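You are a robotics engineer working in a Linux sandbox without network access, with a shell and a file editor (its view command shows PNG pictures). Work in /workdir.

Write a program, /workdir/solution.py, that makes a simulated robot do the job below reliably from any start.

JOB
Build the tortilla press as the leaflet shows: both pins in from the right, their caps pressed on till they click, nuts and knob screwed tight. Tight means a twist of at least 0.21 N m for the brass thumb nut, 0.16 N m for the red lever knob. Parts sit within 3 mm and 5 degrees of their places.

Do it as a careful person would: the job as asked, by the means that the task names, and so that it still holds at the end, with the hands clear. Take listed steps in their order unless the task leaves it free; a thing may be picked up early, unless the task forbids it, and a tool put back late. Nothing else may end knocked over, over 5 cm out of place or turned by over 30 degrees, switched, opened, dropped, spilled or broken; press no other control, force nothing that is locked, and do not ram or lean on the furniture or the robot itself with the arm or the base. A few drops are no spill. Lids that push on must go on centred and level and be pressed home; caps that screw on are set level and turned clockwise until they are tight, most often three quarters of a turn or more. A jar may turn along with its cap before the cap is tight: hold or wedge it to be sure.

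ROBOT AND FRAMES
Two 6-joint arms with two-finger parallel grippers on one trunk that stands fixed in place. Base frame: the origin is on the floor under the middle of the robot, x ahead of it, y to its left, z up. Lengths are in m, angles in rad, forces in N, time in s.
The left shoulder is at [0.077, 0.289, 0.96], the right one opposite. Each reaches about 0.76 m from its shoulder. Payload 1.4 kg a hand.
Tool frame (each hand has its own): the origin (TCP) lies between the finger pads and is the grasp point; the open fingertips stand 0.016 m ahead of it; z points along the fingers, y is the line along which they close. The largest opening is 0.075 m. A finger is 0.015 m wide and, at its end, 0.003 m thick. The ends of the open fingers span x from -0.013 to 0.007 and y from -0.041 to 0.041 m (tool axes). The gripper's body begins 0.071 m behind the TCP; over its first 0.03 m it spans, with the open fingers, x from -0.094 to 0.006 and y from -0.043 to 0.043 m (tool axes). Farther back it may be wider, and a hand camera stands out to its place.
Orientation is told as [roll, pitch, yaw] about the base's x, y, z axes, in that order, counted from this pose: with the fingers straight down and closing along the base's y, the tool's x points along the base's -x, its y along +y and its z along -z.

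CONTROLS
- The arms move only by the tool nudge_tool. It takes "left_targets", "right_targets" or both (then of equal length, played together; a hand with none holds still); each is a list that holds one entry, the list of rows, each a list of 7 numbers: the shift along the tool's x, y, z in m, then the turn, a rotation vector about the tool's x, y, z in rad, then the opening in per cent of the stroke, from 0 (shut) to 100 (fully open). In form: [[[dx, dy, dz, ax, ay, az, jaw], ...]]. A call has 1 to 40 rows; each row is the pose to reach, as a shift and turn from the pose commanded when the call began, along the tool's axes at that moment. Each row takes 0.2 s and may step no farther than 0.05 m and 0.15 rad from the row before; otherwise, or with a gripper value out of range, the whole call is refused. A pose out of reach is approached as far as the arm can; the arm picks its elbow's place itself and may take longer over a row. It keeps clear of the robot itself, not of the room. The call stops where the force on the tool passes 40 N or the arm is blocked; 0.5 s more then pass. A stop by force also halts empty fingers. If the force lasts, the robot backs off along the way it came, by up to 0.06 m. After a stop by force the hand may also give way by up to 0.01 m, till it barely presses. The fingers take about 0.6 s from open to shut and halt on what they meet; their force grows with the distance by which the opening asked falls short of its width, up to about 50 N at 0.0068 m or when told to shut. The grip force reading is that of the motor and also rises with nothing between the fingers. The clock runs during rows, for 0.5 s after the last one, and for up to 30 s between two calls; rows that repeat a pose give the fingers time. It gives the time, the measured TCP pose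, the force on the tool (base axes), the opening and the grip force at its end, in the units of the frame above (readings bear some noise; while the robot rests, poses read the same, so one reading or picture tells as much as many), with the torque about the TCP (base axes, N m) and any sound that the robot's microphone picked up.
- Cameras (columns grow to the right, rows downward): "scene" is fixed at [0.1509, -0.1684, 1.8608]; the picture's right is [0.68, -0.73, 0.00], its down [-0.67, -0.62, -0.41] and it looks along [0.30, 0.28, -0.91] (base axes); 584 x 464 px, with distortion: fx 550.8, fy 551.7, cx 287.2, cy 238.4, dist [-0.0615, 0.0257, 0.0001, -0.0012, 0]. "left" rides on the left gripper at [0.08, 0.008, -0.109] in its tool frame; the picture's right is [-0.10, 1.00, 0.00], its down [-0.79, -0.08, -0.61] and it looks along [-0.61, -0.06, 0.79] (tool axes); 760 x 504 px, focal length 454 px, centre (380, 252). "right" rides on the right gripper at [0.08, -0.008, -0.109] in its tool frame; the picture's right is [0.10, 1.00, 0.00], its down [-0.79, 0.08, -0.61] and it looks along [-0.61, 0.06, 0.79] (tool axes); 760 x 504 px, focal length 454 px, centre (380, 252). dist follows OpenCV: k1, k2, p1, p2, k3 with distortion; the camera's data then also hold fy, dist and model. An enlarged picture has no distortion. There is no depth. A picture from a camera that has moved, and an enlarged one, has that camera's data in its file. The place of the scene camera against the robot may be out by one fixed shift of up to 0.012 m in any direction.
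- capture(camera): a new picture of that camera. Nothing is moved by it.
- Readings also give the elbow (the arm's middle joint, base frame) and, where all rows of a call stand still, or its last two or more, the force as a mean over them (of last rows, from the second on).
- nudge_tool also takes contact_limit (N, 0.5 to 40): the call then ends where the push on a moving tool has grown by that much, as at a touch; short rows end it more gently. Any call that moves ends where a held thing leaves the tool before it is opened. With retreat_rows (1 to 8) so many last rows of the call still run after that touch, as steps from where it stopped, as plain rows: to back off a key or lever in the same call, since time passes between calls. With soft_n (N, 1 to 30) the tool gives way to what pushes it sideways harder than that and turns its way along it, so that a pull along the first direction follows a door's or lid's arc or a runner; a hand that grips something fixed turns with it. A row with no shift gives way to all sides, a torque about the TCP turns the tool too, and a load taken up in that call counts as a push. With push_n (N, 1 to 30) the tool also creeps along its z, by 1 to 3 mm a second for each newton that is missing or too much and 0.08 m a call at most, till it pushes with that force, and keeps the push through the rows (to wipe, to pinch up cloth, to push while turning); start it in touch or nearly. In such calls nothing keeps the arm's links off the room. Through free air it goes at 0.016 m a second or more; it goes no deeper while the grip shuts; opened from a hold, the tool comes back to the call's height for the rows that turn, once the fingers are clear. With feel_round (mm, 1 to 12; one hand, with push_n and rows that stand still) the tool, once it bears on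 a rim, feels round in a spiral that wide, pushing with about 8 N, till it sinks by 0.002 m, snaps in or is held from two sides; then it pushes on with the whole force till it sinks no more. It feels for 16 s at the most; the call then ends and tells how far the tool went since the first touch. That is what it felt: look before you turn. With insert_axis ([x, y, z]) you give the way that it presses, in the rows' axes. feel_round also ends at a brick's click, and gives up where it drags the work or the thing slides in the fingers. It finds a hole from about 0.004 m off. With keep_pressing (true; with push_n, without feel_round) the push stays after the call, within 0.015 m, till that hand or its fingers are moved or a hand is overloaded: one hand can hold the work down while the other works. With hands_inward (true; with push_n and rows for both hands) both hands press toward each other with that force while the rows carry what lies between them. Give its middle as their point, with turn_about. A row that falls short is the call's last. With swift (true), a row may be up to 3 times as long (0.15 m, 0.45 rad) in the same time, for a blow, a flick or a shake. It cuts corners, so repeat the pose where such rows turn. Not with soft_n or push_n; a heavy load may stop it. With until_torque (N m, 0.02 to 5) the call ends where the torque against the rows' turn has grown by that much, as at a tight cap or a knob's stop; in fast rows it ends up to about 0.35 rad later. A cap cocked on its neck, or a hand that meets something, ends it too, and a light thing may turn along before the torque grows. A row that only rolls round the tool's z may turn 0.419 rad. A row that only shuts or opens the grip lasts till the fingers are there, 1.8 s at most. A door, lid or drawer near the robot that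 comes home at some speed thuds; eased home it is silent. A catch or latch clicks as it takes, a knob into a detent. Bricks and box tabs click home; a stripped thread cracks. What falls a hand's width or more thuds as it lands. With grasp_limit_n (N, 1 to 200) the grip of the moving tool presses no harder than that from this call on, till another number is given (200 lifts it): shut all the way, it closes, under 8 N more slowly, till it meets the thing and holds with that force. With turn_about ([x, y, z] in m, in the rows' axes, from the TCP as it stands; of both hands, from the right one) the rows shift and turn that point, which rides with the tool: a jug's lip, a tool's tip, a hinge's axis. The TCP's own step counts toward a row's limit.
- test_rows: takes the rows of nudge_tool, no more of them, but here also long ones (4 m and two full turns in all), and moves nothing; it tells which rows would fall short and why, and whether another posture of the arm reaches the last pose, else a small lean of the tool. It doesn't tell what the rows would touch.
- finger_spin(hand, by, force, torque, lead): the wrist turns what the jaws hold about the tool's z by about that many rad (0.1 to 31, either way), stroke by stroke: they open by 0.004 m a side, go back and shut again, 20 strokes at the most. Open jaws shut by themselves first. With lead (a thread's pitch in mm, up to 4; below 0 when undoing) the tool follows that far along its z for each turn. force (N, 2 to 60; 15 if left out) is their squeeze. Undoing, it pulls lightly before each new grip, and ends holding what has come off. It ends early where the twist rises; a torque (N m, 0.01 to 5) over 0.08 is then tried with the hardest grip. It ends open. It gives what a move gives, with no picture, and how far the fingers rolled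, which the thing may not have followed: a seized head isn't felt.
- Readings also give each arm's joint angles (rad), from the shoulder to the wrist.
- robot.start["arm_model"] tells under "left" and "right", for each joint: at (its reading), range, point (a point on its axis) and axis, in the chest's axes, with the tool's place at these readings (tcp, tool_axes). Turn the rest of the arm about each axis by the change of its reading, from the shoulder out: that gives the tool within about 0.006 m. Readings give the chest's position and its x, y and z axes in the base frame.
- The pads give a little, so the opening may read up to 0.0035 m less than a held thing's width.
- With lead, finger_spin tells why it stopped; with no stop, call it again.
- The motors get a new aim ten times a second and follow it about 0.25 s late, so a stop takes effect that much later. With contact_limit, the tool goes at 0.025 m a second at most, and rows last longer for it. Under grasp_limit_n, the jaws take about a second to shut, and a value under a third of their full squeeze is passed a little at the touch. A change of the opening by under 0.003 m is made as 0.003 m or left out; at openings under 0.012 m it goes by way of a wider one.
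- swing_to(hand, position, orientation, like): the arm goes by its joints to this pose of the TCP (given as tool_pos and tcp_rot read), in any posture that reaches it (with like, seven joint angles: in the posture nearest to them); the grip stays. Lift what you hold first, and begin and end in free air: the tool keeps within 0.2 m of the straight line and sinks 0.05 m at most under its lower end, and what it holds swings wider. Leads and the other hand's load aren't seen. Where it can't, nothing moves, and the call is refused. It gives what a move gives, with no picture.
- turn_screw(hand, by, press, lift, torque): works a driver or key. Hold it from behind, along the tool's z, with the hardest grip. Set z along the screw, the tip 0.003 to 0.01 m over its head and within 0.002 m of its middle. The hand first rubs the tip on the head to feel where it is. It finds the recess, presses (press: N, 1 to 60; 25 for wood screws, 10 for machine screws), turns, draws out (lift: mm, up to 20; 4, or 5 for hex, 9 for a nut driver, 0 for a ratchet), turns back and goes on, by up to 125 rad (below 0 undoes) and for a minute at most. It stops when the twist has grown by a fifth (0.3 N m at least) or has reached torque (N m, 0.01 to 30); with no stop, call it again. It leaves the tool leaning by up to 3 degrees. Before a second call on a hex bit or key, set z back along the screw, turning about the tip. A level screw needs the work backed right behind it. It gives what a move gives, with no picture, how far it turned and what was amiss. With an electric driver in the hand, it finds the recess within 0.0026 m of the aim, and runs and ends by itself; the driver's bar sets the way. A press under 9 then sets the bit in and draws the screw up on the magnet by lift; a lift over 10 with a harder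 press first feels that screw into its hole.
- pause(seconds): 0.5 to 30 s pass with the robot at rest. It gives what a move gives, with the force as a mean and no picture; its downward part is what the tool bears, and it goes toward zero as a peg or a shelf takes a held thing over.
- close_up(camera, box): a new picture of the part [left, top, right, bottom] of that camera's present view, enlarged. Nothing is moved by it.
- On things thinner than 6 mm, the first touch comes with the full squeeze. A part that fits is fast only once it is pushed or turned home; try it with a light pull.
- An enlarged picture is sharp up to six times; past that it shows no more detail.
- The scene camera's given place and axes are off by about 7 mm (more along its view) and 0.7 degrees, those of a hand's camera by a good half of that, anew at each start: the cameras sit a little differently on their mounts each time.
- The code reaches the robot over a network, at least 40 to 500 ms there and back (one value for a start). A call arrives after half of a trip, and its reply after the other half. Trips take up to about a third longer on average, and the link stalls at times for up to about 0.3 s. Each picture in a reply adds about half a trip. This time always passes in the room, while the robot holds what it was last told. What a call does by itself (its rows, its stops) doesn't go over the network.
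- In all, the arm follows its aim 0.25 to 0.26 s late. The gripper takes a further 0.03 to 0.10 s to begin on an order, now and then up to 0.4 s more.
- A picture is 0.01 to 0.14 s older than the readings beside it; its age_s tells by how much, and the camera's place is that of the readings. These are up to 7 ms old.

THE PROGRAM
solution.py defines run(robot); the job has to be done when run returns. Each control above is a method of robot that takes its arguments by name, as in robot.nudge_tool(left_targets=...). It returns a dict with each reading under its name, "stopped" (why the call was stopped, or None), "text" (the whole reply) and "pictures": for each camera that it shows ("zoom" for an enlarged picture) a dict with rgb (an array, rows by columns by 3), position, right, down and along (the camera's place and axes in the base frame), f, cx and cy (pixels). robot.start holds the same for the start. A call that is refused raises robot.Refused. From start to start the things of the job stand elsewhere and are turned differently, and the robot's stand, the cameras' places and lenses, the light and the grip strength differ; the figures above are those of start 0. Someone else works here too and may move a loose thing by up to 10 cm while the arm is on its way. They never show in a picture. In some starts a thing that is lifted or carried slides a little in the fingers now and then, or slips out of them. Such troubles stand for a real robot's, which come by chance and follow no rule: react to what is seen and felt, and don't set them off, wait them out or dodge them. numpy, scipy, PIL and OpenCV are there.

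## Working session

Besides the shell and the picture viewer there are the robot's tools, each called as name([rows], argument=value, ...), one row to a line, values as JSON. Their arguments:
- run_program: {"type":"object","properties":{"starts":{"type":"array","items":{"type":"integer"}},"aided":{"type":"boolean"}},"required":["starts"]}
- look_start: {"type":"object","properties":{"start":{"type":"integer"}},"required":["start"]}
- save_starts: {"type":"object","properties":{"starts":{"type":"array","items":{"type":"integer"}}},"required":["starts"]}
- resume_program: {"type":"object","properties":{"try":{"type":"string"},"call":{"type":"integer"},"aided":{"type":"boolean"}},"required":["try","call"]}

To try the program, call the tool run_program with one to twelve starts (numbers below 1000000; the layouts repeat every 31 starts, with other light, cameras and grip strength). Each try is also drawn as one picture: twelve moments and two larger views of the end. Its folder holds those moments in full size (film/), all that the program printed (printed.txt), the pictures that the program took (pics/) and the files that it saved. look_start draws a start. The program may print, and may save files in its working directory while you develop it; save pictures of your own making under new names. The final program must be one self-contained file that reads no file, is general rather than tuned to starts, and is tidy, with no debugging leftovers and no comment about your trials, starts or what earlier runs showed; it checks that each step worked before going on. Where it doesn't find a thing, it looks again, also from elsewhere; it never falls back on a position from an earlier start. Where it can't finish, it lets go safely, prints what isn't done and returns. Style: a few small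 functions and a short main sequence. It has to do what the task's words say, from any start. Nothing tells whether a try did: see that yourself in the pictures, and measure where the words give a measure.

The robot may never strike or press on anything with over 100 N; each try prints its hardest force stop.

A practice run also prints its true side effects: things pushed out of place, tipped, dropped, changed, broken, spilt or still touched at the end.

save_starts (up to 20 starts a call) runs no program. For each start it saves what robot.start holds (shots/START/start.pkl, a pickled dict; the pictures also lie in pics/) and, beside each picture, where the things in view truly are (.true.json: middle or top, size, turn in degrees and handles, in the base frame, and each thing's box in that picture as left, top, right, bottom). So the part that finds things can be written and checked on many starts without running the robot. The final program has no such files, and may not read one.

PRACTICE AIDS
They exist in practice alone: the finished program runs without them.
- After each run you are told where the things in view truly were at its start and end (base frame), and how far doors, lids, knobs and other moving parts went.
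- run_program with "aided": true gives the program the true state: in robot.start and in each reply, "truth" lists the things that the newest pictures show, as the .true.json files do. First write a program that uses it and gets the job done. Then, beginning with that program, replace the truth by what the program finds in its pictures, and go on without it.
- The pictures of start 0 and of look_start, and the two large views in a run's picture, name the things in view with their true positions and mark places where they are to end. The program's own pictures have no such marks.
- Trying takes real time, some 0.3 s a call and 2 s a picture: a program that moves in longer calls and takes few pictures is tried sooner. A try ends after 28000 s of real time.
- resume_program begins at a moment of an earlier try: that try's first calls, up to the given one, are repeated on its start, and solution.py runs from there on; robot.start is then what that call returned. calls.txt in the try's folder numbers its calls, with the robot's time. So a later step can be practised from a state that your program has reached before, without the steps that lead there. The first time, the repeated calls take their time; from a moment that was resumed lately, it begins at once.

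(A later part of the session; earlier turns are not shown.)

```bash
cd /workdir && cat src/f_arm.py src/i_find.py
```

```text
# ---------------------------------------------------------------- what is believed about parts and arms

class Belief:
    """The covariance of a Kalman filter, whose members keep their own means."""

    def __init__(self):
        self.cov, self.members = np.zeros((0, 0)), []

    def add(self, member, cov):
        first = len(self.cov)
        self.cov = block_diag(self.cov, cov)
        self.members.append(member)
        return slice(first, len(self.cov))

    def fade(self, slot, keep, cov):
        self.cov[slot] *= keep
        self.cov[:, slot] *= keep
        self.cov[slot, slot] += cov

    def update(self, rates, info, pull):
        cross = self.cov @ rates.T
        gain = cross @ inv(np.eye(len(info)) + info @ rates @ cross)
        self.cov -= gain @ info @ cross.T
        self.cov = (self.cov + self.cov.T) / 2
        for member in self.members:
            member.correct((gain @ pull)[member.slot])


class Thing:
    """Something with a pose, counted from its parent (a part or a hand) or else from the robot's base."""

    def __init__(self, belief, name, kind=None):
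        self.belief, self.name, self.kind = belief, name, kind
        self.parent, self.local, self.sure, self.strayed, self.last, self.not_at = None, None, False, False, None, []
        self.slot, self.cradled = belief.add(self, np.zeros((6, 6))), kind in CRADLES

    @property
    def pose(self):
        return self.parent.pose @ self.local if self.parent else self.local

    @property
    def known(self):
        return self.local is not None and (not self.parent or self.parent.known)

    @property
    def middle(self):
        return place(self.pose, self.kind.shape.middle)

    @property
    def rests(self):
        return [*self.kind.rests, *self.kind.falls * self.strayed]

    def rates(self):
        rates = self.parent.rates() if self.parent else np.zeros((6, len(self.belief.cov)))
        rates[:, self.slot] += adjoint(self.pose)
        return rates

    def correct(self, change):
        if self.local is not None:
            self.local = nudged(self.local, change)

    def attach(self, parent, T, cov=np.zeros((6, 6))):
        self.parent, self.local = parent, inv(parent.pose) @ T if parent else T
        self.belief.fade(self.slot, 0, cov)

    def slide(self, shift):
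        """Follows a shift along its own axis only."""
        self.correct(np.r_[Z * (shift @ self.pose[:3, 2]), 0, 0, 0])
        self.doubt([0, 0, .2], 0, self.pose)

    def lose(self, mistaken=False):
        self.not_at = [*self.not_at, self.middle] if mistaken else []
        self.cradled = mistaken and self.cradled and not self.strayed
        self.last, self.parent, self.local, self.sure, self.strayed = self.middle, None, None, False, True

    def doubt(self, shift, turn, axes=None):
        self.belief.fade(self.slot, 1, part_spread(self.kind, self.pose, shift, turn, axes))


def part_spread(kind, T, shift, turn, axes=None):
    """Doubt about a part's pose, given in some axes (or the base's, at its middle), in the part's own axes."""
    A = adjoint(inv(T) @ (pose(place(T, kind.shape.middle)) if axes is None else axes))
    A[5] *= not kind.is_round
    return A @ spread(shift, turn) @ A.T


class Arm:
    """Each joint truly stands off its reading by an offset, a flex under torque, backlash and a changing rest."""
    known = True
    ERRORS = np.array([[0, -8, 0, 0, 0, 0], [0, 1, .1, 7, 6, 6], [1, 0, 0, 1.2, 1.7, .7], [0] * 6]) * 1e-3
    DOUBTS = np.array([[22, 14, 10, 28, 28, 55], [.5, .4, .6, 3, 5, 3],
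                       [.7, .3, .3, 1.5, 1.5, 1], [1.2, 1.2, 1.5, 3, 3, 3]]) * 1e-3

    def __init__(self, robot, side, belief):
        self.robot, self.side, self.belief = robot, side, belief
        self.errors, self.slot = self.ERRORS.copy(), belief.add(self, np.diag(self.DOUBTS.ravel() ** 2))
        self.q, self.target, self.goal, self.way, self.trim, self.push, self.outside = None, *np.zeros((6, 6))
        self.held, self.braced, self.grasp, self.carrying, self.clicks, self.tries = None, None, None, False, 0, 0
        self.read(robot.start)
        self.command, self.adrift, self.jaw, self.partner = tool_pose(side, self.q), True, self.width, None
        self.camera = Thing(belief, "camera")
        self.camera.attach(self, self.pose @ MOUNT[side], spread([2.8, 2.8, 3.8], .25))

    def read(self, reply):
        T = pose(reply[self.side + "_tool_pos"], Rotation.from_euler("xyz", reply[self.side + "_tcp_rot"]).as_rotvec())
        q = joints_for(self.side, T @ DOWN)
        if self.q is not None:
            keep = np.exp(-norm(q - self.q) / .25)
            self.errors[3] *= keep
            self.trim *= np.exp(-(norm(q - self.q) / .5) ** 2)
            self.belief.fade(slice(self.slot.stop - 6, self.slot.stop), keep, np.diag(self.DOUBTS[3] ** 2) * (1 - keep ** 2))
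        self.q, self.width, self.reply = q, reply[self.side + "_grip_width"], reply
        self.force = reply[self.side + "_contact_force"] + (9.81 * self.held.kind.mass if self.carrying else 0) * Z
        self.torque, self.factors = np.array(reply[self.side + "_wrist_torque"]), self.error_factors(q, self.outside)
        before = self.pose if self.braced else None
        self.correct(np.zeros(24))
        if self.braced:
            self.braced.slide((self.pose - before)[:3, 3])

    def error_factors(self, q, outside):
        torques = own_torques(self.side, q) + outside
        return np.array([np.ones(6), torques, np.clip(torques / .1 - self.way, -1, 1), np.ones(6)])

    def correct(self, change):
        self.errors += change.reshape(4, 6)
        self.joints = self.q + (self.errors * self.factors).sum(0)
        self.pose = tool_pose(self.side, self.joints)

    def rates(self):
        rates = np.zeros((6, len(self.belief.cov)))
        rates[:, self.slot] = np.tile(joint_twists(self.side, self.joints).T, 4) * self.factors.ravel()
        return rates

    def room(self, T):
        return room(joints_for(self.side, T) - self.errors[0])

    def solids(self):
        return arm_solids(self.side, self.joints, self.width)

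    def picture(self, focus=None, reach=.083):
        """A new picture, enlarged to show no more than some reach round a point."""
        point = Z if focus is None else place(inv(self.camera.pose), focus)
        share = View.f * reach / max(point[2], .01) / View.centre[1]
        if focus is None or share > .8:
            return Picture(self.robot.capture(camera=self.side)["pictures"][self.side], self.camera.pose)
        half = View.centre * max(share, .25)
        middle = np.clip(View(self.camera.pose).project(point), half, View.size - half)
        box = np.r_[middle - half, middle + half].round().astype(int).tolist()
        return Picture(self.robot.close_up(camera=self.side, box=box)["pictures"]["zoom"], self.camera.pose)

    def aims(self, path, push):
        """The commands that bring the soft joints truly along a path, under the load and a growing push."""
        aims = []
        for k, q in enumerate(path, 1):
            load = -(self.push + (push - self.push) * k / len(path))
            if self.carrying:
                centre = place(tool_pose(self.side, q) @ self.held.local, self.held.kind.centre)
                load = load + wrench(centre, -9.81 * self.held.kind.mass * Z)
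            moved = abs(q - self.goal) > .004
            self.way, self.goal = np.where(moved, np.sign(q - self.goal), self.way), np.where(moved, q, self.goal)
            self.outside = joint_twists(self.side, q) @ load
            reading = q - (self.errors * self.error_factors(q, self.outside)).sum(0)
            aims.append(reading - self.outside / STIFFNESS + FRICTION * self.way + self.trim)
        self.push, self.target = push, path[-1]
        return tool_pose(self.side, np.array(aims))

    def follow(self, path, jaw=None, push=np.zeros(6), rest=1):
        """Goes along a path of joint angles, one a row; jaw is the opening at its end, or for each row."""
        aims = self.aims(path, push)
        jaws = np.broadcast_to(self.jaw if jaw is None else jaw, len(aims))
        rows = []
        for before, aim, self.jaw in zip([self.command, *aims], aims, jaws):
            step = twist(inv(before) @ aim)
            rows += [(T, self.jaw) for T in line(before, aim, int(max(norm(step[:3]) / .045, norm(step[3:]) / .14)) + 1)]
        rows += rows[-1:] * rest
        while rows:
            now, rows = rows[:40], rows[40:]
            targets = [[*twist(inv(self.command) @ T).tolist(), float(np.clip(jaw / .00075, 0, 100))] for T, jaw in now]
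            reply = self.robot.nudge_tool(**{self.side + "_targets": [targets]})
            for arm in (self, self.partner):
                arm.outside = arm.outside * (not reply["stopped"])
                arm.read(reply)
            self.command = now[-1][0]
            self.clicks += "snap" in reply["text"]
            if reply["stopped"] or "out of reach" in reply["text"]:
                for arm in (self, self.partner) if reply["stopped"] else (self,):
                    arm.command, arm.adrift, arm.push = tool_pose(arm.side, arm.q), True, np.zeros(6)
                raise (Trouble if reply["stopped"] else FellShort)(f"the {self.side} arm was stopped")

    def move(self, T, speed=.02, **how):
        """Goes straight to a pose, at so many metres a row."""
        step = twist(inv(self.pose) @ T)
        steps = int(max(norm(step[:3]) / speed, norm(step[3:]) / (5 * speed))) + 1
        self.follow(joints_for(self.side, line(self.pose, T, steps)), **how)

    def miss(self, T, point=(0, 0, .01)):
        """How far a point of the tool is from where it is in a pose, with a share for the turn."""
        return norm(place(self.pose, point) - place(T, point)) + .02 * norm(twist(inv(T) @ self.pose)[3:])

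    def steer(self, T, point, gain):
        """Trims the commands by what a point of the tool has missed a pose; slight turns are left to the friction."""
        turn = twist(inv(self.pose) @ T)[3:]
        goal = self.pose @ pose(turn=turn - np.clip(turn, -.006, .006))
        goal[:3, 3] += place(T, point) - place(goal, point)
        self.trim = np.clip(self.trim + gain * (joints_for(self.side, goal) - self.joints), -.06, .06)

    def settle(self, T, within, point=(0, 0, .01)):
        """Goes to a pose, till a point of the tool has truly got there or the hand touches something."""
        for gain in (.8, .6, .5, .3):
            self.move(T)
            touching = norm(self.force) > 4.5
            if touching or self.miss(T, point) < within:
                break
            self.steer(T, point, gain)
        if self.miss(T, point) > (.005 if touching else .009):
            raise Trouble(f"the {self.side} hand is held up by something")

    def grip(self, jaw):
        self.follow([self.joints], jaw, self.push, rest=3)

    def anchor(self):
        """In free air, makes the commanded pose known again."""
        T, joints = self.command @ DOWN, list(self.reply[self.side + "_joint angles"])
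        angles = Rotation.from_matrix(T[:3, :3]).as_euler("xyz").tolist()
        with suppress(self.robot.Refused):
            self.read(self.robot.swing_to(hand=self.side, position=T[:3, 3].tolist(), orientation=angles, like=joints))
            self.adrift = False

# ---------------------------------------------------------------- finding the parts

LEVELS = {.006: "base", .034: "base", .054: "plate", .072: "plate", .094: "block", .12: "lever"}


def strike_out(picture, part):
    kind = part.kind
    fit = Fit(picture, kind.shape, part.pose, part_spread(kind, part.pose, 5, 2), picture.blockers)
    picture.blank([(kind.shape, fit.pose if fit.good else part.pose)], 1)


def rated(picture, part, T):
    """How well a picture shows a part near a pose, and the pose that it shows."""
    kind = part.kind
    for tilt in (10, 4) if part.strayed or kind is NUT else (5,) if kind in (BLOCK, LEVER, KNOB, PLATE) else (2,):
        fit = Fit(picture, kind.shape, T, part_spread(kind, T, 4, [tilt, tilt, 2]), picture.blockers)
        T = fit.pose
    if fit.hidden:
        return 0, T
    paint = picture.paint_score(picture.project(place(fit.edges.seen, kind.core)), kind.paint)
    return (fit.merit + .25 * paint) * min(1, fit.edges.shown / .8) ** .5, T


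def sighting(pictures, part, allowed, levels=(BOARD,), possible=lambda T: True):
    """The rating and pose of the best match for a part that rests on one of some levels."""
    rests = part.rests[:1] if part.cradled else part.rests
    matches = [rated(picture, part, T) for picture, rest, level in product(pictures, rests, levels)
               for T in candidates(picture, part.kind, pose((level - .002) * Z) @ rest, allowed)]
    return max((match for match in matches if possible(match[1])), key=lambda match: match[0], default=(0, None))


def found_at(part, T):
    part.attach(None, T, part_spread(part.kind, T, 7, [5, 5, 4]))
    part.sure = False


def zone(cell, part, middle, reach):
    """Tells which points lie within reach of a middle, but for the part's twin and places where it was seen by mistake."""
    twins = [twin.middle for twin in cell.parts.values() if twin.kind is part.kind and twin.known and not twin.parent]
    shunned = np.reshape(part.not_at + twins, (-1, 3))[:, :2]
    return lambda xy: (abs(xy - middle[:2]) < reach).all(1) & (norm(xy[:, None] - shunned) > .025).all(1)


def search(cell, pictures, parts):
    """Looks for parts on the table, the largest first, and tells whether it found them all."""
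    for picture, part in product(pictures, cell.parts.values()):
        if part.known:
            strike_out(picture, part)
    for part in parts:
        rating, T = sighting(pictures, part, zone(cell, part, cell.origin - .03 * X, [.22, .62]))
        if rating > .62:
            found_at(part, T)
            for picture in pictures:
                strike_out(picture, part)
    return all(part.known for part in parts)


def search_press(cell, pictures, part):
    """Looks for a part that has fallen on the press or against it."""
    levels = [TABLE + level for level, name in LEVELS.items() if cell.parts[name] in cell.built]
    for picture in pictures:
        picture.explain(cell.things())
    rating, T = sighting(pictures, part, zone(cell, part, cell.origin, .16), levels,
                         lambda T: abs(gap_between([(part.kind.shape, T)], cell.things())) < .008)
    if rating > .66:
        found_at(part, T)
    return part.known


def hunt(cell, part, near):
    """Looks for a part round a point, then on the press and all over the table, with either hand."""
    grid = [cell.origin[:2] + offset for offset in product((-.12, .05), np.arange(-.45, .5, .15))]
    for count, spot in enumerate([near[:2], near[:2]] + sorted(grid, key=lambda spot: norm(spot - near[:2]))):
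        spot = spot + RANDOM.uniform(-.03, .03, 2)
        arm = min(cell.arms, key=lambda arm: norm(spot - SHOULDER[arm.side][:2]) + 9 * bool(arm.held))
        if search(cell, sweep(cell, arm, *spot), [part]):
            return
        on_press = part.strayed and cell.base.known and count % 3 == 1
        if on_press and search_press(cell, sweep(cell, arm, *cell.origin[:2]), part):
            return
    part.not_at = []
    raise Trouble(f"the {part.name} was not found")


def survey(cell):
    """Finds the base, then the parts to its left and right."""
    parts = list(cell.parts.values())
    hunt(cell, cell.base, cell.origin + .05 * X)
    T = frame([*cell.base.pose[:2, 3], TABLE], cell.base.pose[:3, 1], Z)
    cell.base.attach(None, T, part_spread(BASE, T, [15, 15, .3], [.4, .4, 3]))
    cell.origin, cell.base.sure = np.r_[cell.base.middle[:2], TABLE], True
    for arm, side, wanted in zip(cell.arms, (1, -1), (parts[1:4], parts[4:])):
        offsets = [(0, 0), (-.1, .25), (.06, .27)] + [(0, .38)] * (side > 0)
        pictures = [picture for x, y in offsets for picture in sweep(cell, arm, *cell.origin[:2] + [x, side * y])]
        search(cell, pictures, wanted)
        for part in wanted:
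            part.last = cell.origin + side * .27 * Y
    for part in parts:
        if not part.known:
            with suppress(Trouble):
                hunt(cell, part, part.last)
    cell.floor = BOARD


def turned_round(part):
    """The part's pose had it lain the other way round."""
    return spin(Z, np.pi, part.middle) @ part.pose


def way_round(cell, arm, picture, part):
    """How much better a picture shows the part as believed than the other way round, by the edges that differ."""
    kind, solids = part.kind, blockers(cell, arm, part)
    fits = [Fit(picture, kind.shape, T, part_spread(kind, T, 1.5, 2), solids) for T in (part.pose, turned_round(part))]
    if not all(fit.merit for fit in fits):
        return 0
    apart = norm(fits[0].edges.pixels[:, None] - fits[1].edges.pixels) / fits[0].edges.scale.mean()
    differing = [apart.min(1) > .0016, apart.min(0) > .0016]
    return np.subtract(*[((fit.scores - .3) * fit.edges.weights)[own].sum() for fit, own in zip(fits, differing)])


def recheck(cell, arm, picture, part):
    """Takes up another pose for a loose part if the picture shows that one clearly better; tells whether it is far off."""
    kind, before, picture.blockers = part.kind, part.pose, blockers(cell, arm, part)
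    level = max(underside(kind, before) - .006 * part.cradled, BOARD)
    rating, T = sighting([picture], part, lambda xy: norm(xy - part.middle[:2]) < .03, [level])
    if rating > max(rated(picture, part, before)[0] + (.12 if kind is CAP else .06), .62):
        found_at(part, T)
    return norm(place(part.pose @ kind.likes, kind.shape.corners) - place(before, kind.shape.corners)).max(1).min() > .012


def inspect(cell, part, focus=None):
    """Looks closely at a part from several sides; tells whether it is where it was believed to be."""
    arms = sorted((arm for arm in cell.arms if not arm.held), key=lambda arm: norm(part.middle - SHOULDER[arm.side]))
    size, loose = part.kind.shape.radius if focus is None else .02, not part.parent and part is not cell.base
    view, hits, evidence, last = 0 * Z, 0, 0, 4
    for count in range(9):
        if count > last or hits >= 2 and (evidence > 1 or part.sure or not (loose and part.kind.two_ways)):
            break
        arm, point = arms[0], part.middle if focus is None else focus
        park(cell, arm.partner)
        if not aim_camera(cell, arm, viewpoints(arm, point, .17 + 1.2 * size, 1, view),
                          showing(part.kind.shape, part.pose, point, .1 + .4 * size)):
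            arms.reverse()
            continue
        view, picture = unit(point - arm.camera.pose[:3, 3]), arm.picture()
        for other in dict.fromkeys([cell.base, part.parent or cell.base]) if part is not cell.base else ():
            track(cell, arm, picture, other)
        if loose and recheck(cell, arm, picture, part):
            hits, evidence, last = 0, 0, max(last, count + 2)
        if loose and part.kind.two_ways and not part.sure:
            if part.kind is CAP and track(cell, arm, picture, part).good:
                picture = arm.picture(part.middle, .035)
            evidence += way_round(cell, arm, picture, part)
            if evidence < 0:
                evidence = -evidence
                part.attach(None, turned_round(part), part_spread(part.kind, turned_round(part), 4, 4))
        hits += track(cell, arm, picture, part).good
    part.sure = hits >= 2
    return part.sure


def locate(cell, part):
    """Makes sure of where a part lies, and finds it again if it has been pushed, moved or dropped."""
    trusted = part.sure
    for attempt in range(5):
        if not part.known:
            hunt(cell, part, part.last)
        if inspect(cell, part):
            return
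        if part is cell.base and attempt < 2:
            part.doubt([25, 25, .3], [.3, .3, 5])
        elif part.parent and not attempt:
            part.doubt(4, 6)
        else:
            part.lose(mistaken=not trusted)
            trusted = False
    raise Trouble(f"the {part.name} could not be made out")
```

```bash
cd /workdir && cat src/e_view.py && cat t_.py ed.py sims.sh
```

```text
# ---------------------------------------------------------------- pictures

class View:
    size, f, centre = np.array([760, 504]), 453.5, np.array([380, 252])

    def __init__(self, camera):
        self.camera = camera

    def project(self, points):
        return points[..., :2] / np.maximum(points[..., 2:], .01) * self.f + self.centre

    def on_levels(self, pixels, heights):
        """Where the rays through the pixels come down to these heights."""
        rays = np.c_[(pixels - self.centre) / self.f, np.ones(len(pixels))] @ self.camera[:3, :3].T
        return self.camera[:2, 3] + rays[:, :2] * ((heights - self.camera[2, 3]) / np.minimum(rays[:, 2], -.01))[:, None]

    def inside(self, pixels):
        return ((pixels > 3) & (pixels < self.size - 4)).all(-1)


class Picture(View):
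    BINS = 8

    def __init__(self, data, camera):
        self.rgb, self.f, self.centre = data["rgb"], data["f"], np.array([data["cx"], data["cy"]])
        self.size, self.camera, self.maps = np.array(self.rgb.shape[1::-1]), camera, {}
        self.soft = cv2.GaussianBlur(self.rgb.astype(np.float32) + 30, (0, 0), .8)
        self.free, self.blockers = np.ones(self.size[::-1] + 2, np.uint8), []

    def blank(self, solids, margin):
        """Strikes out the places where these solids show, so that nothing else is found there."""
        self.blockers += solids
        for shape, T in solids:
            for corners in shape.solids:
                points = place(inv(self.camera) @ T, corners)
                if points[:, 2].min() > .01:
                    rim = cv2.convexHull(np.int32(self.project(points) + 1.5))
                    cv2.fillConvexPoly(self.free, rim, 0)
                    cv2.polylines(self.free, [rim], True, 0, margin)

    def explain(self, solids):
        """Wipes the edges of these solids off the edge maps, so that what lies on them stands out."""
        self.edge_maps(2)
        self.blockers += solids
        rest = np.ones(self.size[::-1], np.uint8)
        for shape, T in solids:
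            edges = Edges(self, shape, T, [solid for solid in self.blockers if solid[1] is not T])
            cv2.polylines(rest, np.int32(edges.pixels[:, None] + edges.tangents[:, None] * [[-3], [3]] + .5), False, 0, 4)
        self.maps, self.ridges = {0: [m * rest for m in self.maps[0]]}, self.ridges[rest[tuple(self.ridges.T)] > 0]

    def index(self, pixels):
        at = np.clip(pixels + 1.5, 0, self.size + 1).astype(int)
        return at[..., 1], at[..., 0]

    def find_edges(self):
        gx, gy = (cv2.Sobel(np.log(self.soft), cv2.CV_32F, dx, 1 - dx, scale=1 / 8) for dx in (1, 0))
        xx, yy, xy = (cv2.GaussianBlur((a * b).sum(2), (0, 0), 1) for a, b in ((gx, gx), (gy, gy), (gx, gy)))
        power, angle = np.hypot(xx - yy, 2 * xy), np.arctan2(2 * xy, xx - yy)
        power = 120 * power / (power + .035 ** 2)
        peaks = (power == cv2.dilate(power, np.ones((1, 3)))) | (power == cv2.dilate(power, np.ones((3, 1))))
        self.ridges = np.argwhere((power > 40) & peaks)
        self.angle = cv2.phase(*(cv2.GaussianBlur(a, (0, 0), 2) for a in (xx - yy, 2 * xy))) / 2
        self.maps[0] = [np.uint8(power * np.maximum(np.cos(angle - k * 2 * np.pi / self.BINS), 0) ** 3)
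                        for k in range(self.BINS)]

    def edge_maps(self, blur):
        """For each direction, how near an edge of that direction is, less what is usual thereabouts."""
        if 0 not in self.maps:
            self.find_edges()
        if blur not in self.maps:
            disc = cv2.getStructuringElement(cv2.MORPH_ELLIPSE, (2 * (blur // 2) + 1,) * 2)
            near = [cv2.GaussianBlur(cv2.dilate(m, disc), (0, 0), blur / 2) for m in self.maps[0]]
            self.maps[blur] = np.array([np.pad(np.int8(m) - np.int8(cv2.blur(m, (41, 41)) // 2), 1) for m in near])
        return self.maps[blur]

    def edge_score(self, pixels, tangents, blur):
        k = np.round(np.arctan2(tangents[..., 0], -tangents[..., 1]) * self.BINS / np.pi).astype(int) % self.BINS
        return self.edge_maps(blur)[(k, *self.index(pixels))] * np.float32(1 / 120)

    def edges_on_levels(self, heights):
        """Random points of the picture's edges, and the headings there, were they to lie at these heights."""
        self.edge_maps(2)
        ridges = self.ridges[self.free[self.index(self.ridges[:, ::-1])] > 0]
        rows, columns = ridges[RANDOM.integers(0, len(ridges), len(heights))].T
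        pixels, angles = np.c_[columns, rows], self.angle[rows, columns]
        points = self.on_levels(pixels, heights)
        headings = self.on_levels(pixels + np.c_[-np.sin(angles), np.cos(angles)], heights) - points
        return points, np.arctan2(headings[:, 1], headings[:, 0])

    def paint_score(self, pixels, paint):
        """How well the colours at these pixels agree with a paint (logs of red over green and green over blue)."""
        if paint not in self.maps:
            tint = -np.diff(np.log(np.maximum(self.soft - 22, 1)), axis=2)
            miss = norm(tint - np.clip(tint @ paint / norm(paint) ** 2, .55, 1.3)[..., None] * paint)
            self.maps[paint] = np.pad(np.uint8(255 * np.exp(-.5 * (miss / (.1 + .07 * norm(paint))) ** 2)), 1)
        return (self.maps[paint] * self.free)[self.index(pixels)].mean(-1) / 255

    def edges_near(self, pixels, normals, reach=5):
        """Offsets along each normal, and the weight of the edge found there, if any."""
        steps = np.arange(-reach - 1.5, reach + 2, .5)
        profile = 0
        for k in (-1.5, 0, 1.5):
            at = (pixels + k * normals[:, ::-1] * [1, -1])[:, None] + normals[:, None] * steps[:, None]
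            profile += cv2.remap(self.soft, np.float32(at), None, cv2.INTER_CUBIC, borderMode=cv2.BORDER_REPLICATE) / 3
        slope = norm(profile[:, 2:] - profile[:, :-2])
        a, b, c = slope[:, :-2], slope[:, 1:-1], slope[:, 2:]
        peak = (b > a) & (b >= c)
        offsets = steps[2:-2] + np.where(peak, .25 * (c - a) / np.maximum(2 * b - a - c, 1e-9), 0)
        contrast = b / profile[:, 2:-2].mean(2)
        return offsets, peak * contrast ** 2 / (contrast ** 2 + .04 ** 2)


def unhidden(points, eye, solids):
    """Which points the eye sees past the solids, each a shape and its pose."""
    free = np.ones(len(points), bool)
    for shape, T in solids:
        to_middle = place(T, shape.middle) - eye
        near = free & (norm(np.cross(unit(points - eye), to_middle)) < shape.radius)
        if near.any():
            free[near] = ~shape.hides(place(inv(T), points[near]), place(inv(T), eye))
    return free


class Edges:
    """The visible edges of a shape in a picture, and how they move with a change of its pose."""

    def __init__(self, picture, shape, T, solids):
        eye, seen = picture.camera[:3, 3], inv(picture.camera) @ T
        at, along, weights, rows = shape.outline(place(inv(T), eye))
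        p = place(seen, at)
        tangents = (picture.project(place(seen, at + along * 1e-4)) - picture.project(p)) * 1e4
        keep = picture.inside(picture.project(p)) & (p[:, 2] > .03) & (norm(tangents) * p[:, 2] > .25 * picture.f)
        keep[keep] = unhidden(place(T, at[keep]), eye, [(shape, T), *solids])
        self.at, p, self.tangents, self.weights = at[keep], p[keep], unit(tangents[keep]), weights[keep]
        self.pixels, self.normals, self.scale = picture.project(p), self.tangents[:, ::-1] * [1, -1], picture.f / p[:, 2]
        rates = ((self.normals @ np.eye(2, 3) - np.outer((self.normals * p[:, :2]).sum(1) / p[:, 2], Z))
                 * self.scale[:, None]) @ seen[:3, :3]
        self.rates, self.rows = np.c_[rates, np.cross(self.at, rates)], rows[keep]
        self.faults = np.hypot(.3, self.scale * shape.fault)
        self.seen, self.shown = seen, self.weights.sum() / weights[~shape.hides(at, place(inv(T), eye))].sum().clip(.1)
        self.trust = min(.25, 40 / max(len(p), 1)) / (.4 ** 2 + (self.scale * .2 * MM) ** 2)

    def evidence(self, trust, found):
        """What edges found at these offsets tell, allowing for a bias of each stretch and of the whole model."""
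        at, rows, faults, rates = (a[trust > 0] for a in (self.at, self.rows, self.faults, self.rates))
        trust, found = trust[trust > 0], found[trust > 0]
        biases = (rows[:, None] == rows) * np.exp(-cdist(at, at) / .04) * np.outer(faults, faults)
        weighted = np.linalg.solve(np.eye(len(at)) + trust[:, None] * biases, trust[:, None] * rates).T
        info, middle = weighted @ rates, at.sum(0) / max(len(at), 1)
        ray = middle - inv(self.seen)[:3, 3]
        A = adjoint(frame(middle, ray + [.01, .02, .03], ray))
        damping = inv(np.eye(6) + info @ A @ spread([.15, .15, 7 * norm(ray)], .15) @ A.T)
        return damping @ info, damping @ weighted @ found


def sample(weights, count):
    return np.searchsorted(np.cumsum(weights), (np.arange(count) + .5) / count * weights.sum())


def swarm(score, members, blurs, elite=40):
    """Breeds the members toward a better score, on ever sharper edge maps."""
    least = members.std(0) * .015
    for blur in blurs:
        best = members[np.argsort(-score(members, blur))[:elite]]
        steps = (best[RANDOM.integers(0, elite, 700)] - best[RANDOM.integers(0, elite, 700)]) * .45
        members = np.r_[best, best[RANDOM.integers(0, elite, 700)] + steps + RANDOM.normal(size=steps.shape) * least]
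    return members[0]


def rough_fit(picture, edges, prior):
    """The change of pose, drawn from the prior, that best lays the edges on those of the picture."""
    pick = sample(edges.weights, 220)
    root = np.linalg.cholesky(prior + np.eye(6) * 1e-12)
    at = edges.at[pick]
    moves = np.array([np.broadcast_to(axis, at.shape) for axis in np.eye(3)] + [np.cross(axis, at) for axis in np.eye(3)])
    p = place(edges.seen, at)
    flow = (picture.project(p + 1e-4 * moves @ edges.seen[:3, :3].T) - edges.pixels[pick]) * 1e4
    flow = np.float32(root.T @ flow.reshape(6, -1))
    doubt = np.sqrt(np.mean(np.sum((edges.rates[pick] @ root) ** 2, axis=1)))

    def score(members, blur):
        pixels = np.float32(edges.pixels[pick]) + (np.float32(members) @ flow).reshape(len(members), -1, 2)
        return picture.edge_score(pixels, edges.tangents[pick], blur).mean(1) - .003 * (members ** 2).sum(1)

    blurs = [blur for blur in (14, 8, 8, 4, 4) if blur < 2 * doubt] + [2, 2]
    return root @ swarm(score, RANDOM.normal(size=(500 * len(blurs), 6)), blurs)


class Fit:
    """A shape fitted to a picture, starting from a pose and the covariance of that pose."""

    def __init__(self, picture, shape, T, prior, solids):
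        self.change, self.share, self.merit, self.pose, self.good = np.zeros(6), 0., 0., T, False
        weight = inv(prior + np.eye(6) * 1e-12)
        for width in (None, 2, 1.3, 1):
            edges = Edges(picture, shape, nudged(T, self.change), solids)
            self.hidden = len(edges.at) < 20
            if self.hidden:
                return
            if width is None:
                self.change = rough_fit(picture, edges, prior)
            else:
                self.refine(picture, edges, weight, width)
        self.scores = picture.edge_score(edges.pixels, edges.tangents, 2)
        self.pose, self.edges, self.merit = nudged(T, self.change), edges, np.average(self.scores, weights=edges.weights)
        self.good = self.share > .42 and self.merit > .33

    def evidence(self):
        return self.edges.evidence(self.trust, self.found)

    def refine(self, picture, edges, weight, width):
        offsets, strengths = picture.edges_near(edges.pixels, edges.normals)
        offsets = offsets + (edges.rates @ self.change)[:, None]
        width = width * np.maximum(1, edges.scale[:, None] * .3 * MM)
        for _ in range(6):
            likely = strengths * np.exp(-.5 * ((offsets - (edges.rates @ self.change)[:, None]) / width) ** 2)
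            total = likely.sum(1) + 1e-9
            self.found, matched = (likely * offsets).sum(1) / total, total / (total + .25)
            self.trust, self.share = matched * edges.trust, matched.mean()
            weighted = edges.rates.T * self.trust
            self.change = np.linalg.solve(weighted @ edges.rates + weight, weighted @ self.found)


def top_edges(kind, rest):
    """Points, directions and weights of the edges that a resting part shows from above."""
    eye = place(inv(rest), Z * 9)
    at, along, weights, _ = kind.shape.outline(eye)
    seen = ~kind.shape.hides(at, eye) & (abs(along @ rest[2, :3]) < .9)
    return place(rest, at[seen]), along[seen] @ rest[:3, :3].T, weights[seen]


def laid(layouts):
    """The poses for layouts, each an x, a y and a heading."""
    T = spin(Z, layouts[:, 2])
    T[:, :2, 3] = layouts[:, :2]
    return T


def random_layouts(picture, at, along):
    """Layouts that each put some edge of a part on some edge of the picture."""
    k = RANDOM.integers(0, len(at), 120000)
    spots, headings = picture.edges_on_levels(at[k, 2])
    turns = headings - np.arctan2(along[k, 1], along[k, 0]) + np.pi * (k % 2)
    return np.c_[spots - (spin(Z, turns) @ np.c_[at[k], 0 * k][..., None])[:, :2, 0], turns]


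def varied(layouts, steps, radius):
    """The layouts with variants of each: turned round, moved by about some steps, or slid along the part."""
    moves = spin(Z, layouts[:, 2])[:, :3, :3] @ (RANDOM.normal(size=(60, *layouts.shape)) * steps)[..., None]
    moves[:20] = spin(Z, layouts[:, 2])[:, :3, :1] * RANDOM.normal(size=(20, len(layouts), 1, 1)) * radius / 4
    moves[:5, :, 2] = np.pi
    return np.r_[layouts, layouts + [0, 0, np.pi], (layouts + moves[..., 0]).reshape(-1, 3)]


def candidates(picture, kind, rest, allowed):
    """Poses on the table at which the part's top edges and colour best agree with the picture."""
    to_camera = inv(picture.camera)
    rest = pose(-place(rest, kind.shape.middle) * [1, 1, 0]) @ rest
    at, along, weights = top_edges(kind, rest)
    pick, core = np.unique(sample(weights, 90)), place(rest, kind.core[:12])
    points = np.float32(np.r_[at[pick], at[pick] + along[pick] * MM, core])

    def score(layouts, blur):
        pixels = picture.project(place(np.float32(to_camera @ laid(layouts)), points))
        first, second, inner = np.split(pixels, [len(pick), 2 * len(pick)], axis=1)
        return picture.edge_score(first, second - first, blur).mean(1) + .25 * picture.paint_score(inner, kind.paint)

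    layouts = random_layouts(picture, at, along)
    layouts = layouts[allowed(layouts[:, :2])]
    paint = picture.paint_score(picture.project(place(to_camera @ laid(layouts), core[:6])), kind.paint)
    layouts, steps = layouts[paint > .15][:10000], np.array([.004, .004, .004 / kind.shape.radius])
    for blur, kept in ((8, 50), (4, 30), (4, 15), (4, 8), (2, 4), (2, 3)):
        if len(layouts):
            best = distinct(layouts[np.argsort(-score(layouts, blur))], steps * 3, kept)
            layouts = varied(best, steps * blur / 8, kind.shape.radius)
    return laid(layouts[:3]) @ rest


def distinct(ranked, apart, count):
    best = []
    while len(ranked) and len(best) < count:
        best.append(ranked[0])
        ranked = ranked[(abs(wrap(ranked - ranked[0])) > apart).any(1)]
    return np.array(best)

from cp import *
import lib
def load(run,n,name):
    run=glob.glob('runs/'+run+'*')[0];looks=pickle.load(open(run+'/looks.pkl','rb'))
    l=[l for l in looks if l['n']==n][-1]
    pic=Picture(dict(rgb=cv2.imread(f'{run}/p{n}.jpg')[...,::-1].copy(),f=l['f'],cx=l['c'][0],cy=l['c'][1]),l['camera'])
    pic.blockers=hand_solids(l['tool'],l['width'])[1:]
    return pic,l['all'][name],looks
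if __name__=='__main__':
  for n in (256,259,262,265,268,319,321,324,327,330):
    pic,T,looks=load('033_start26',n,'first cap')
    part=Thing(Belief(),'c',CAP);true=[l for l in looks if l['n']==257][-1]['all']['first cap']
    print(n,'true',rated(pic,part,true)[0].round(2),'taken axis',T[:3,2],'true axis',true[:3,2])
    mid=place(true,CAP.shape.middle)
    for rest in CAP.rests:
        out=[]
        for C in candidates(pic,CAP,pose((BOARD-.002)*Z)@rest,lambda xy:norm(xy-mid[:2])<.03):
            r,P=rated(pic,part,C);out.append(f'{r:.2f} {P[:3,2].round(1)}')
        print('    ',out)
def sub(f,a,b):
    f=glob.glob(f'/workdir/src/{f}_*.py')[0] if len(f)==1 else f
    s=open(f).read();assert s.count(a)>=1,(f,a);open(f,'w').write(s.replace(a,b,1))
def put(f,start,end,text):
    f=glob.glob(f'/workdir/src/{f}_*.py')[0]
    s=open(f).read();a=s.index(start);b=s.index(end,a+1) if end else len(s);open(f,'w').write(s[:a]+text+s[b:])
import glob
#!/bin/bash
# sims.sh OUT layouts... : dry runs on two cores
cd /workdir; export OMP_NUM_THREADS=1; out=$1; shift; rm -f $out
printf '%s\n' "$@" | xargs -P ${P:-2} -n 1 nice python sim.py >> $out 2>&1
```

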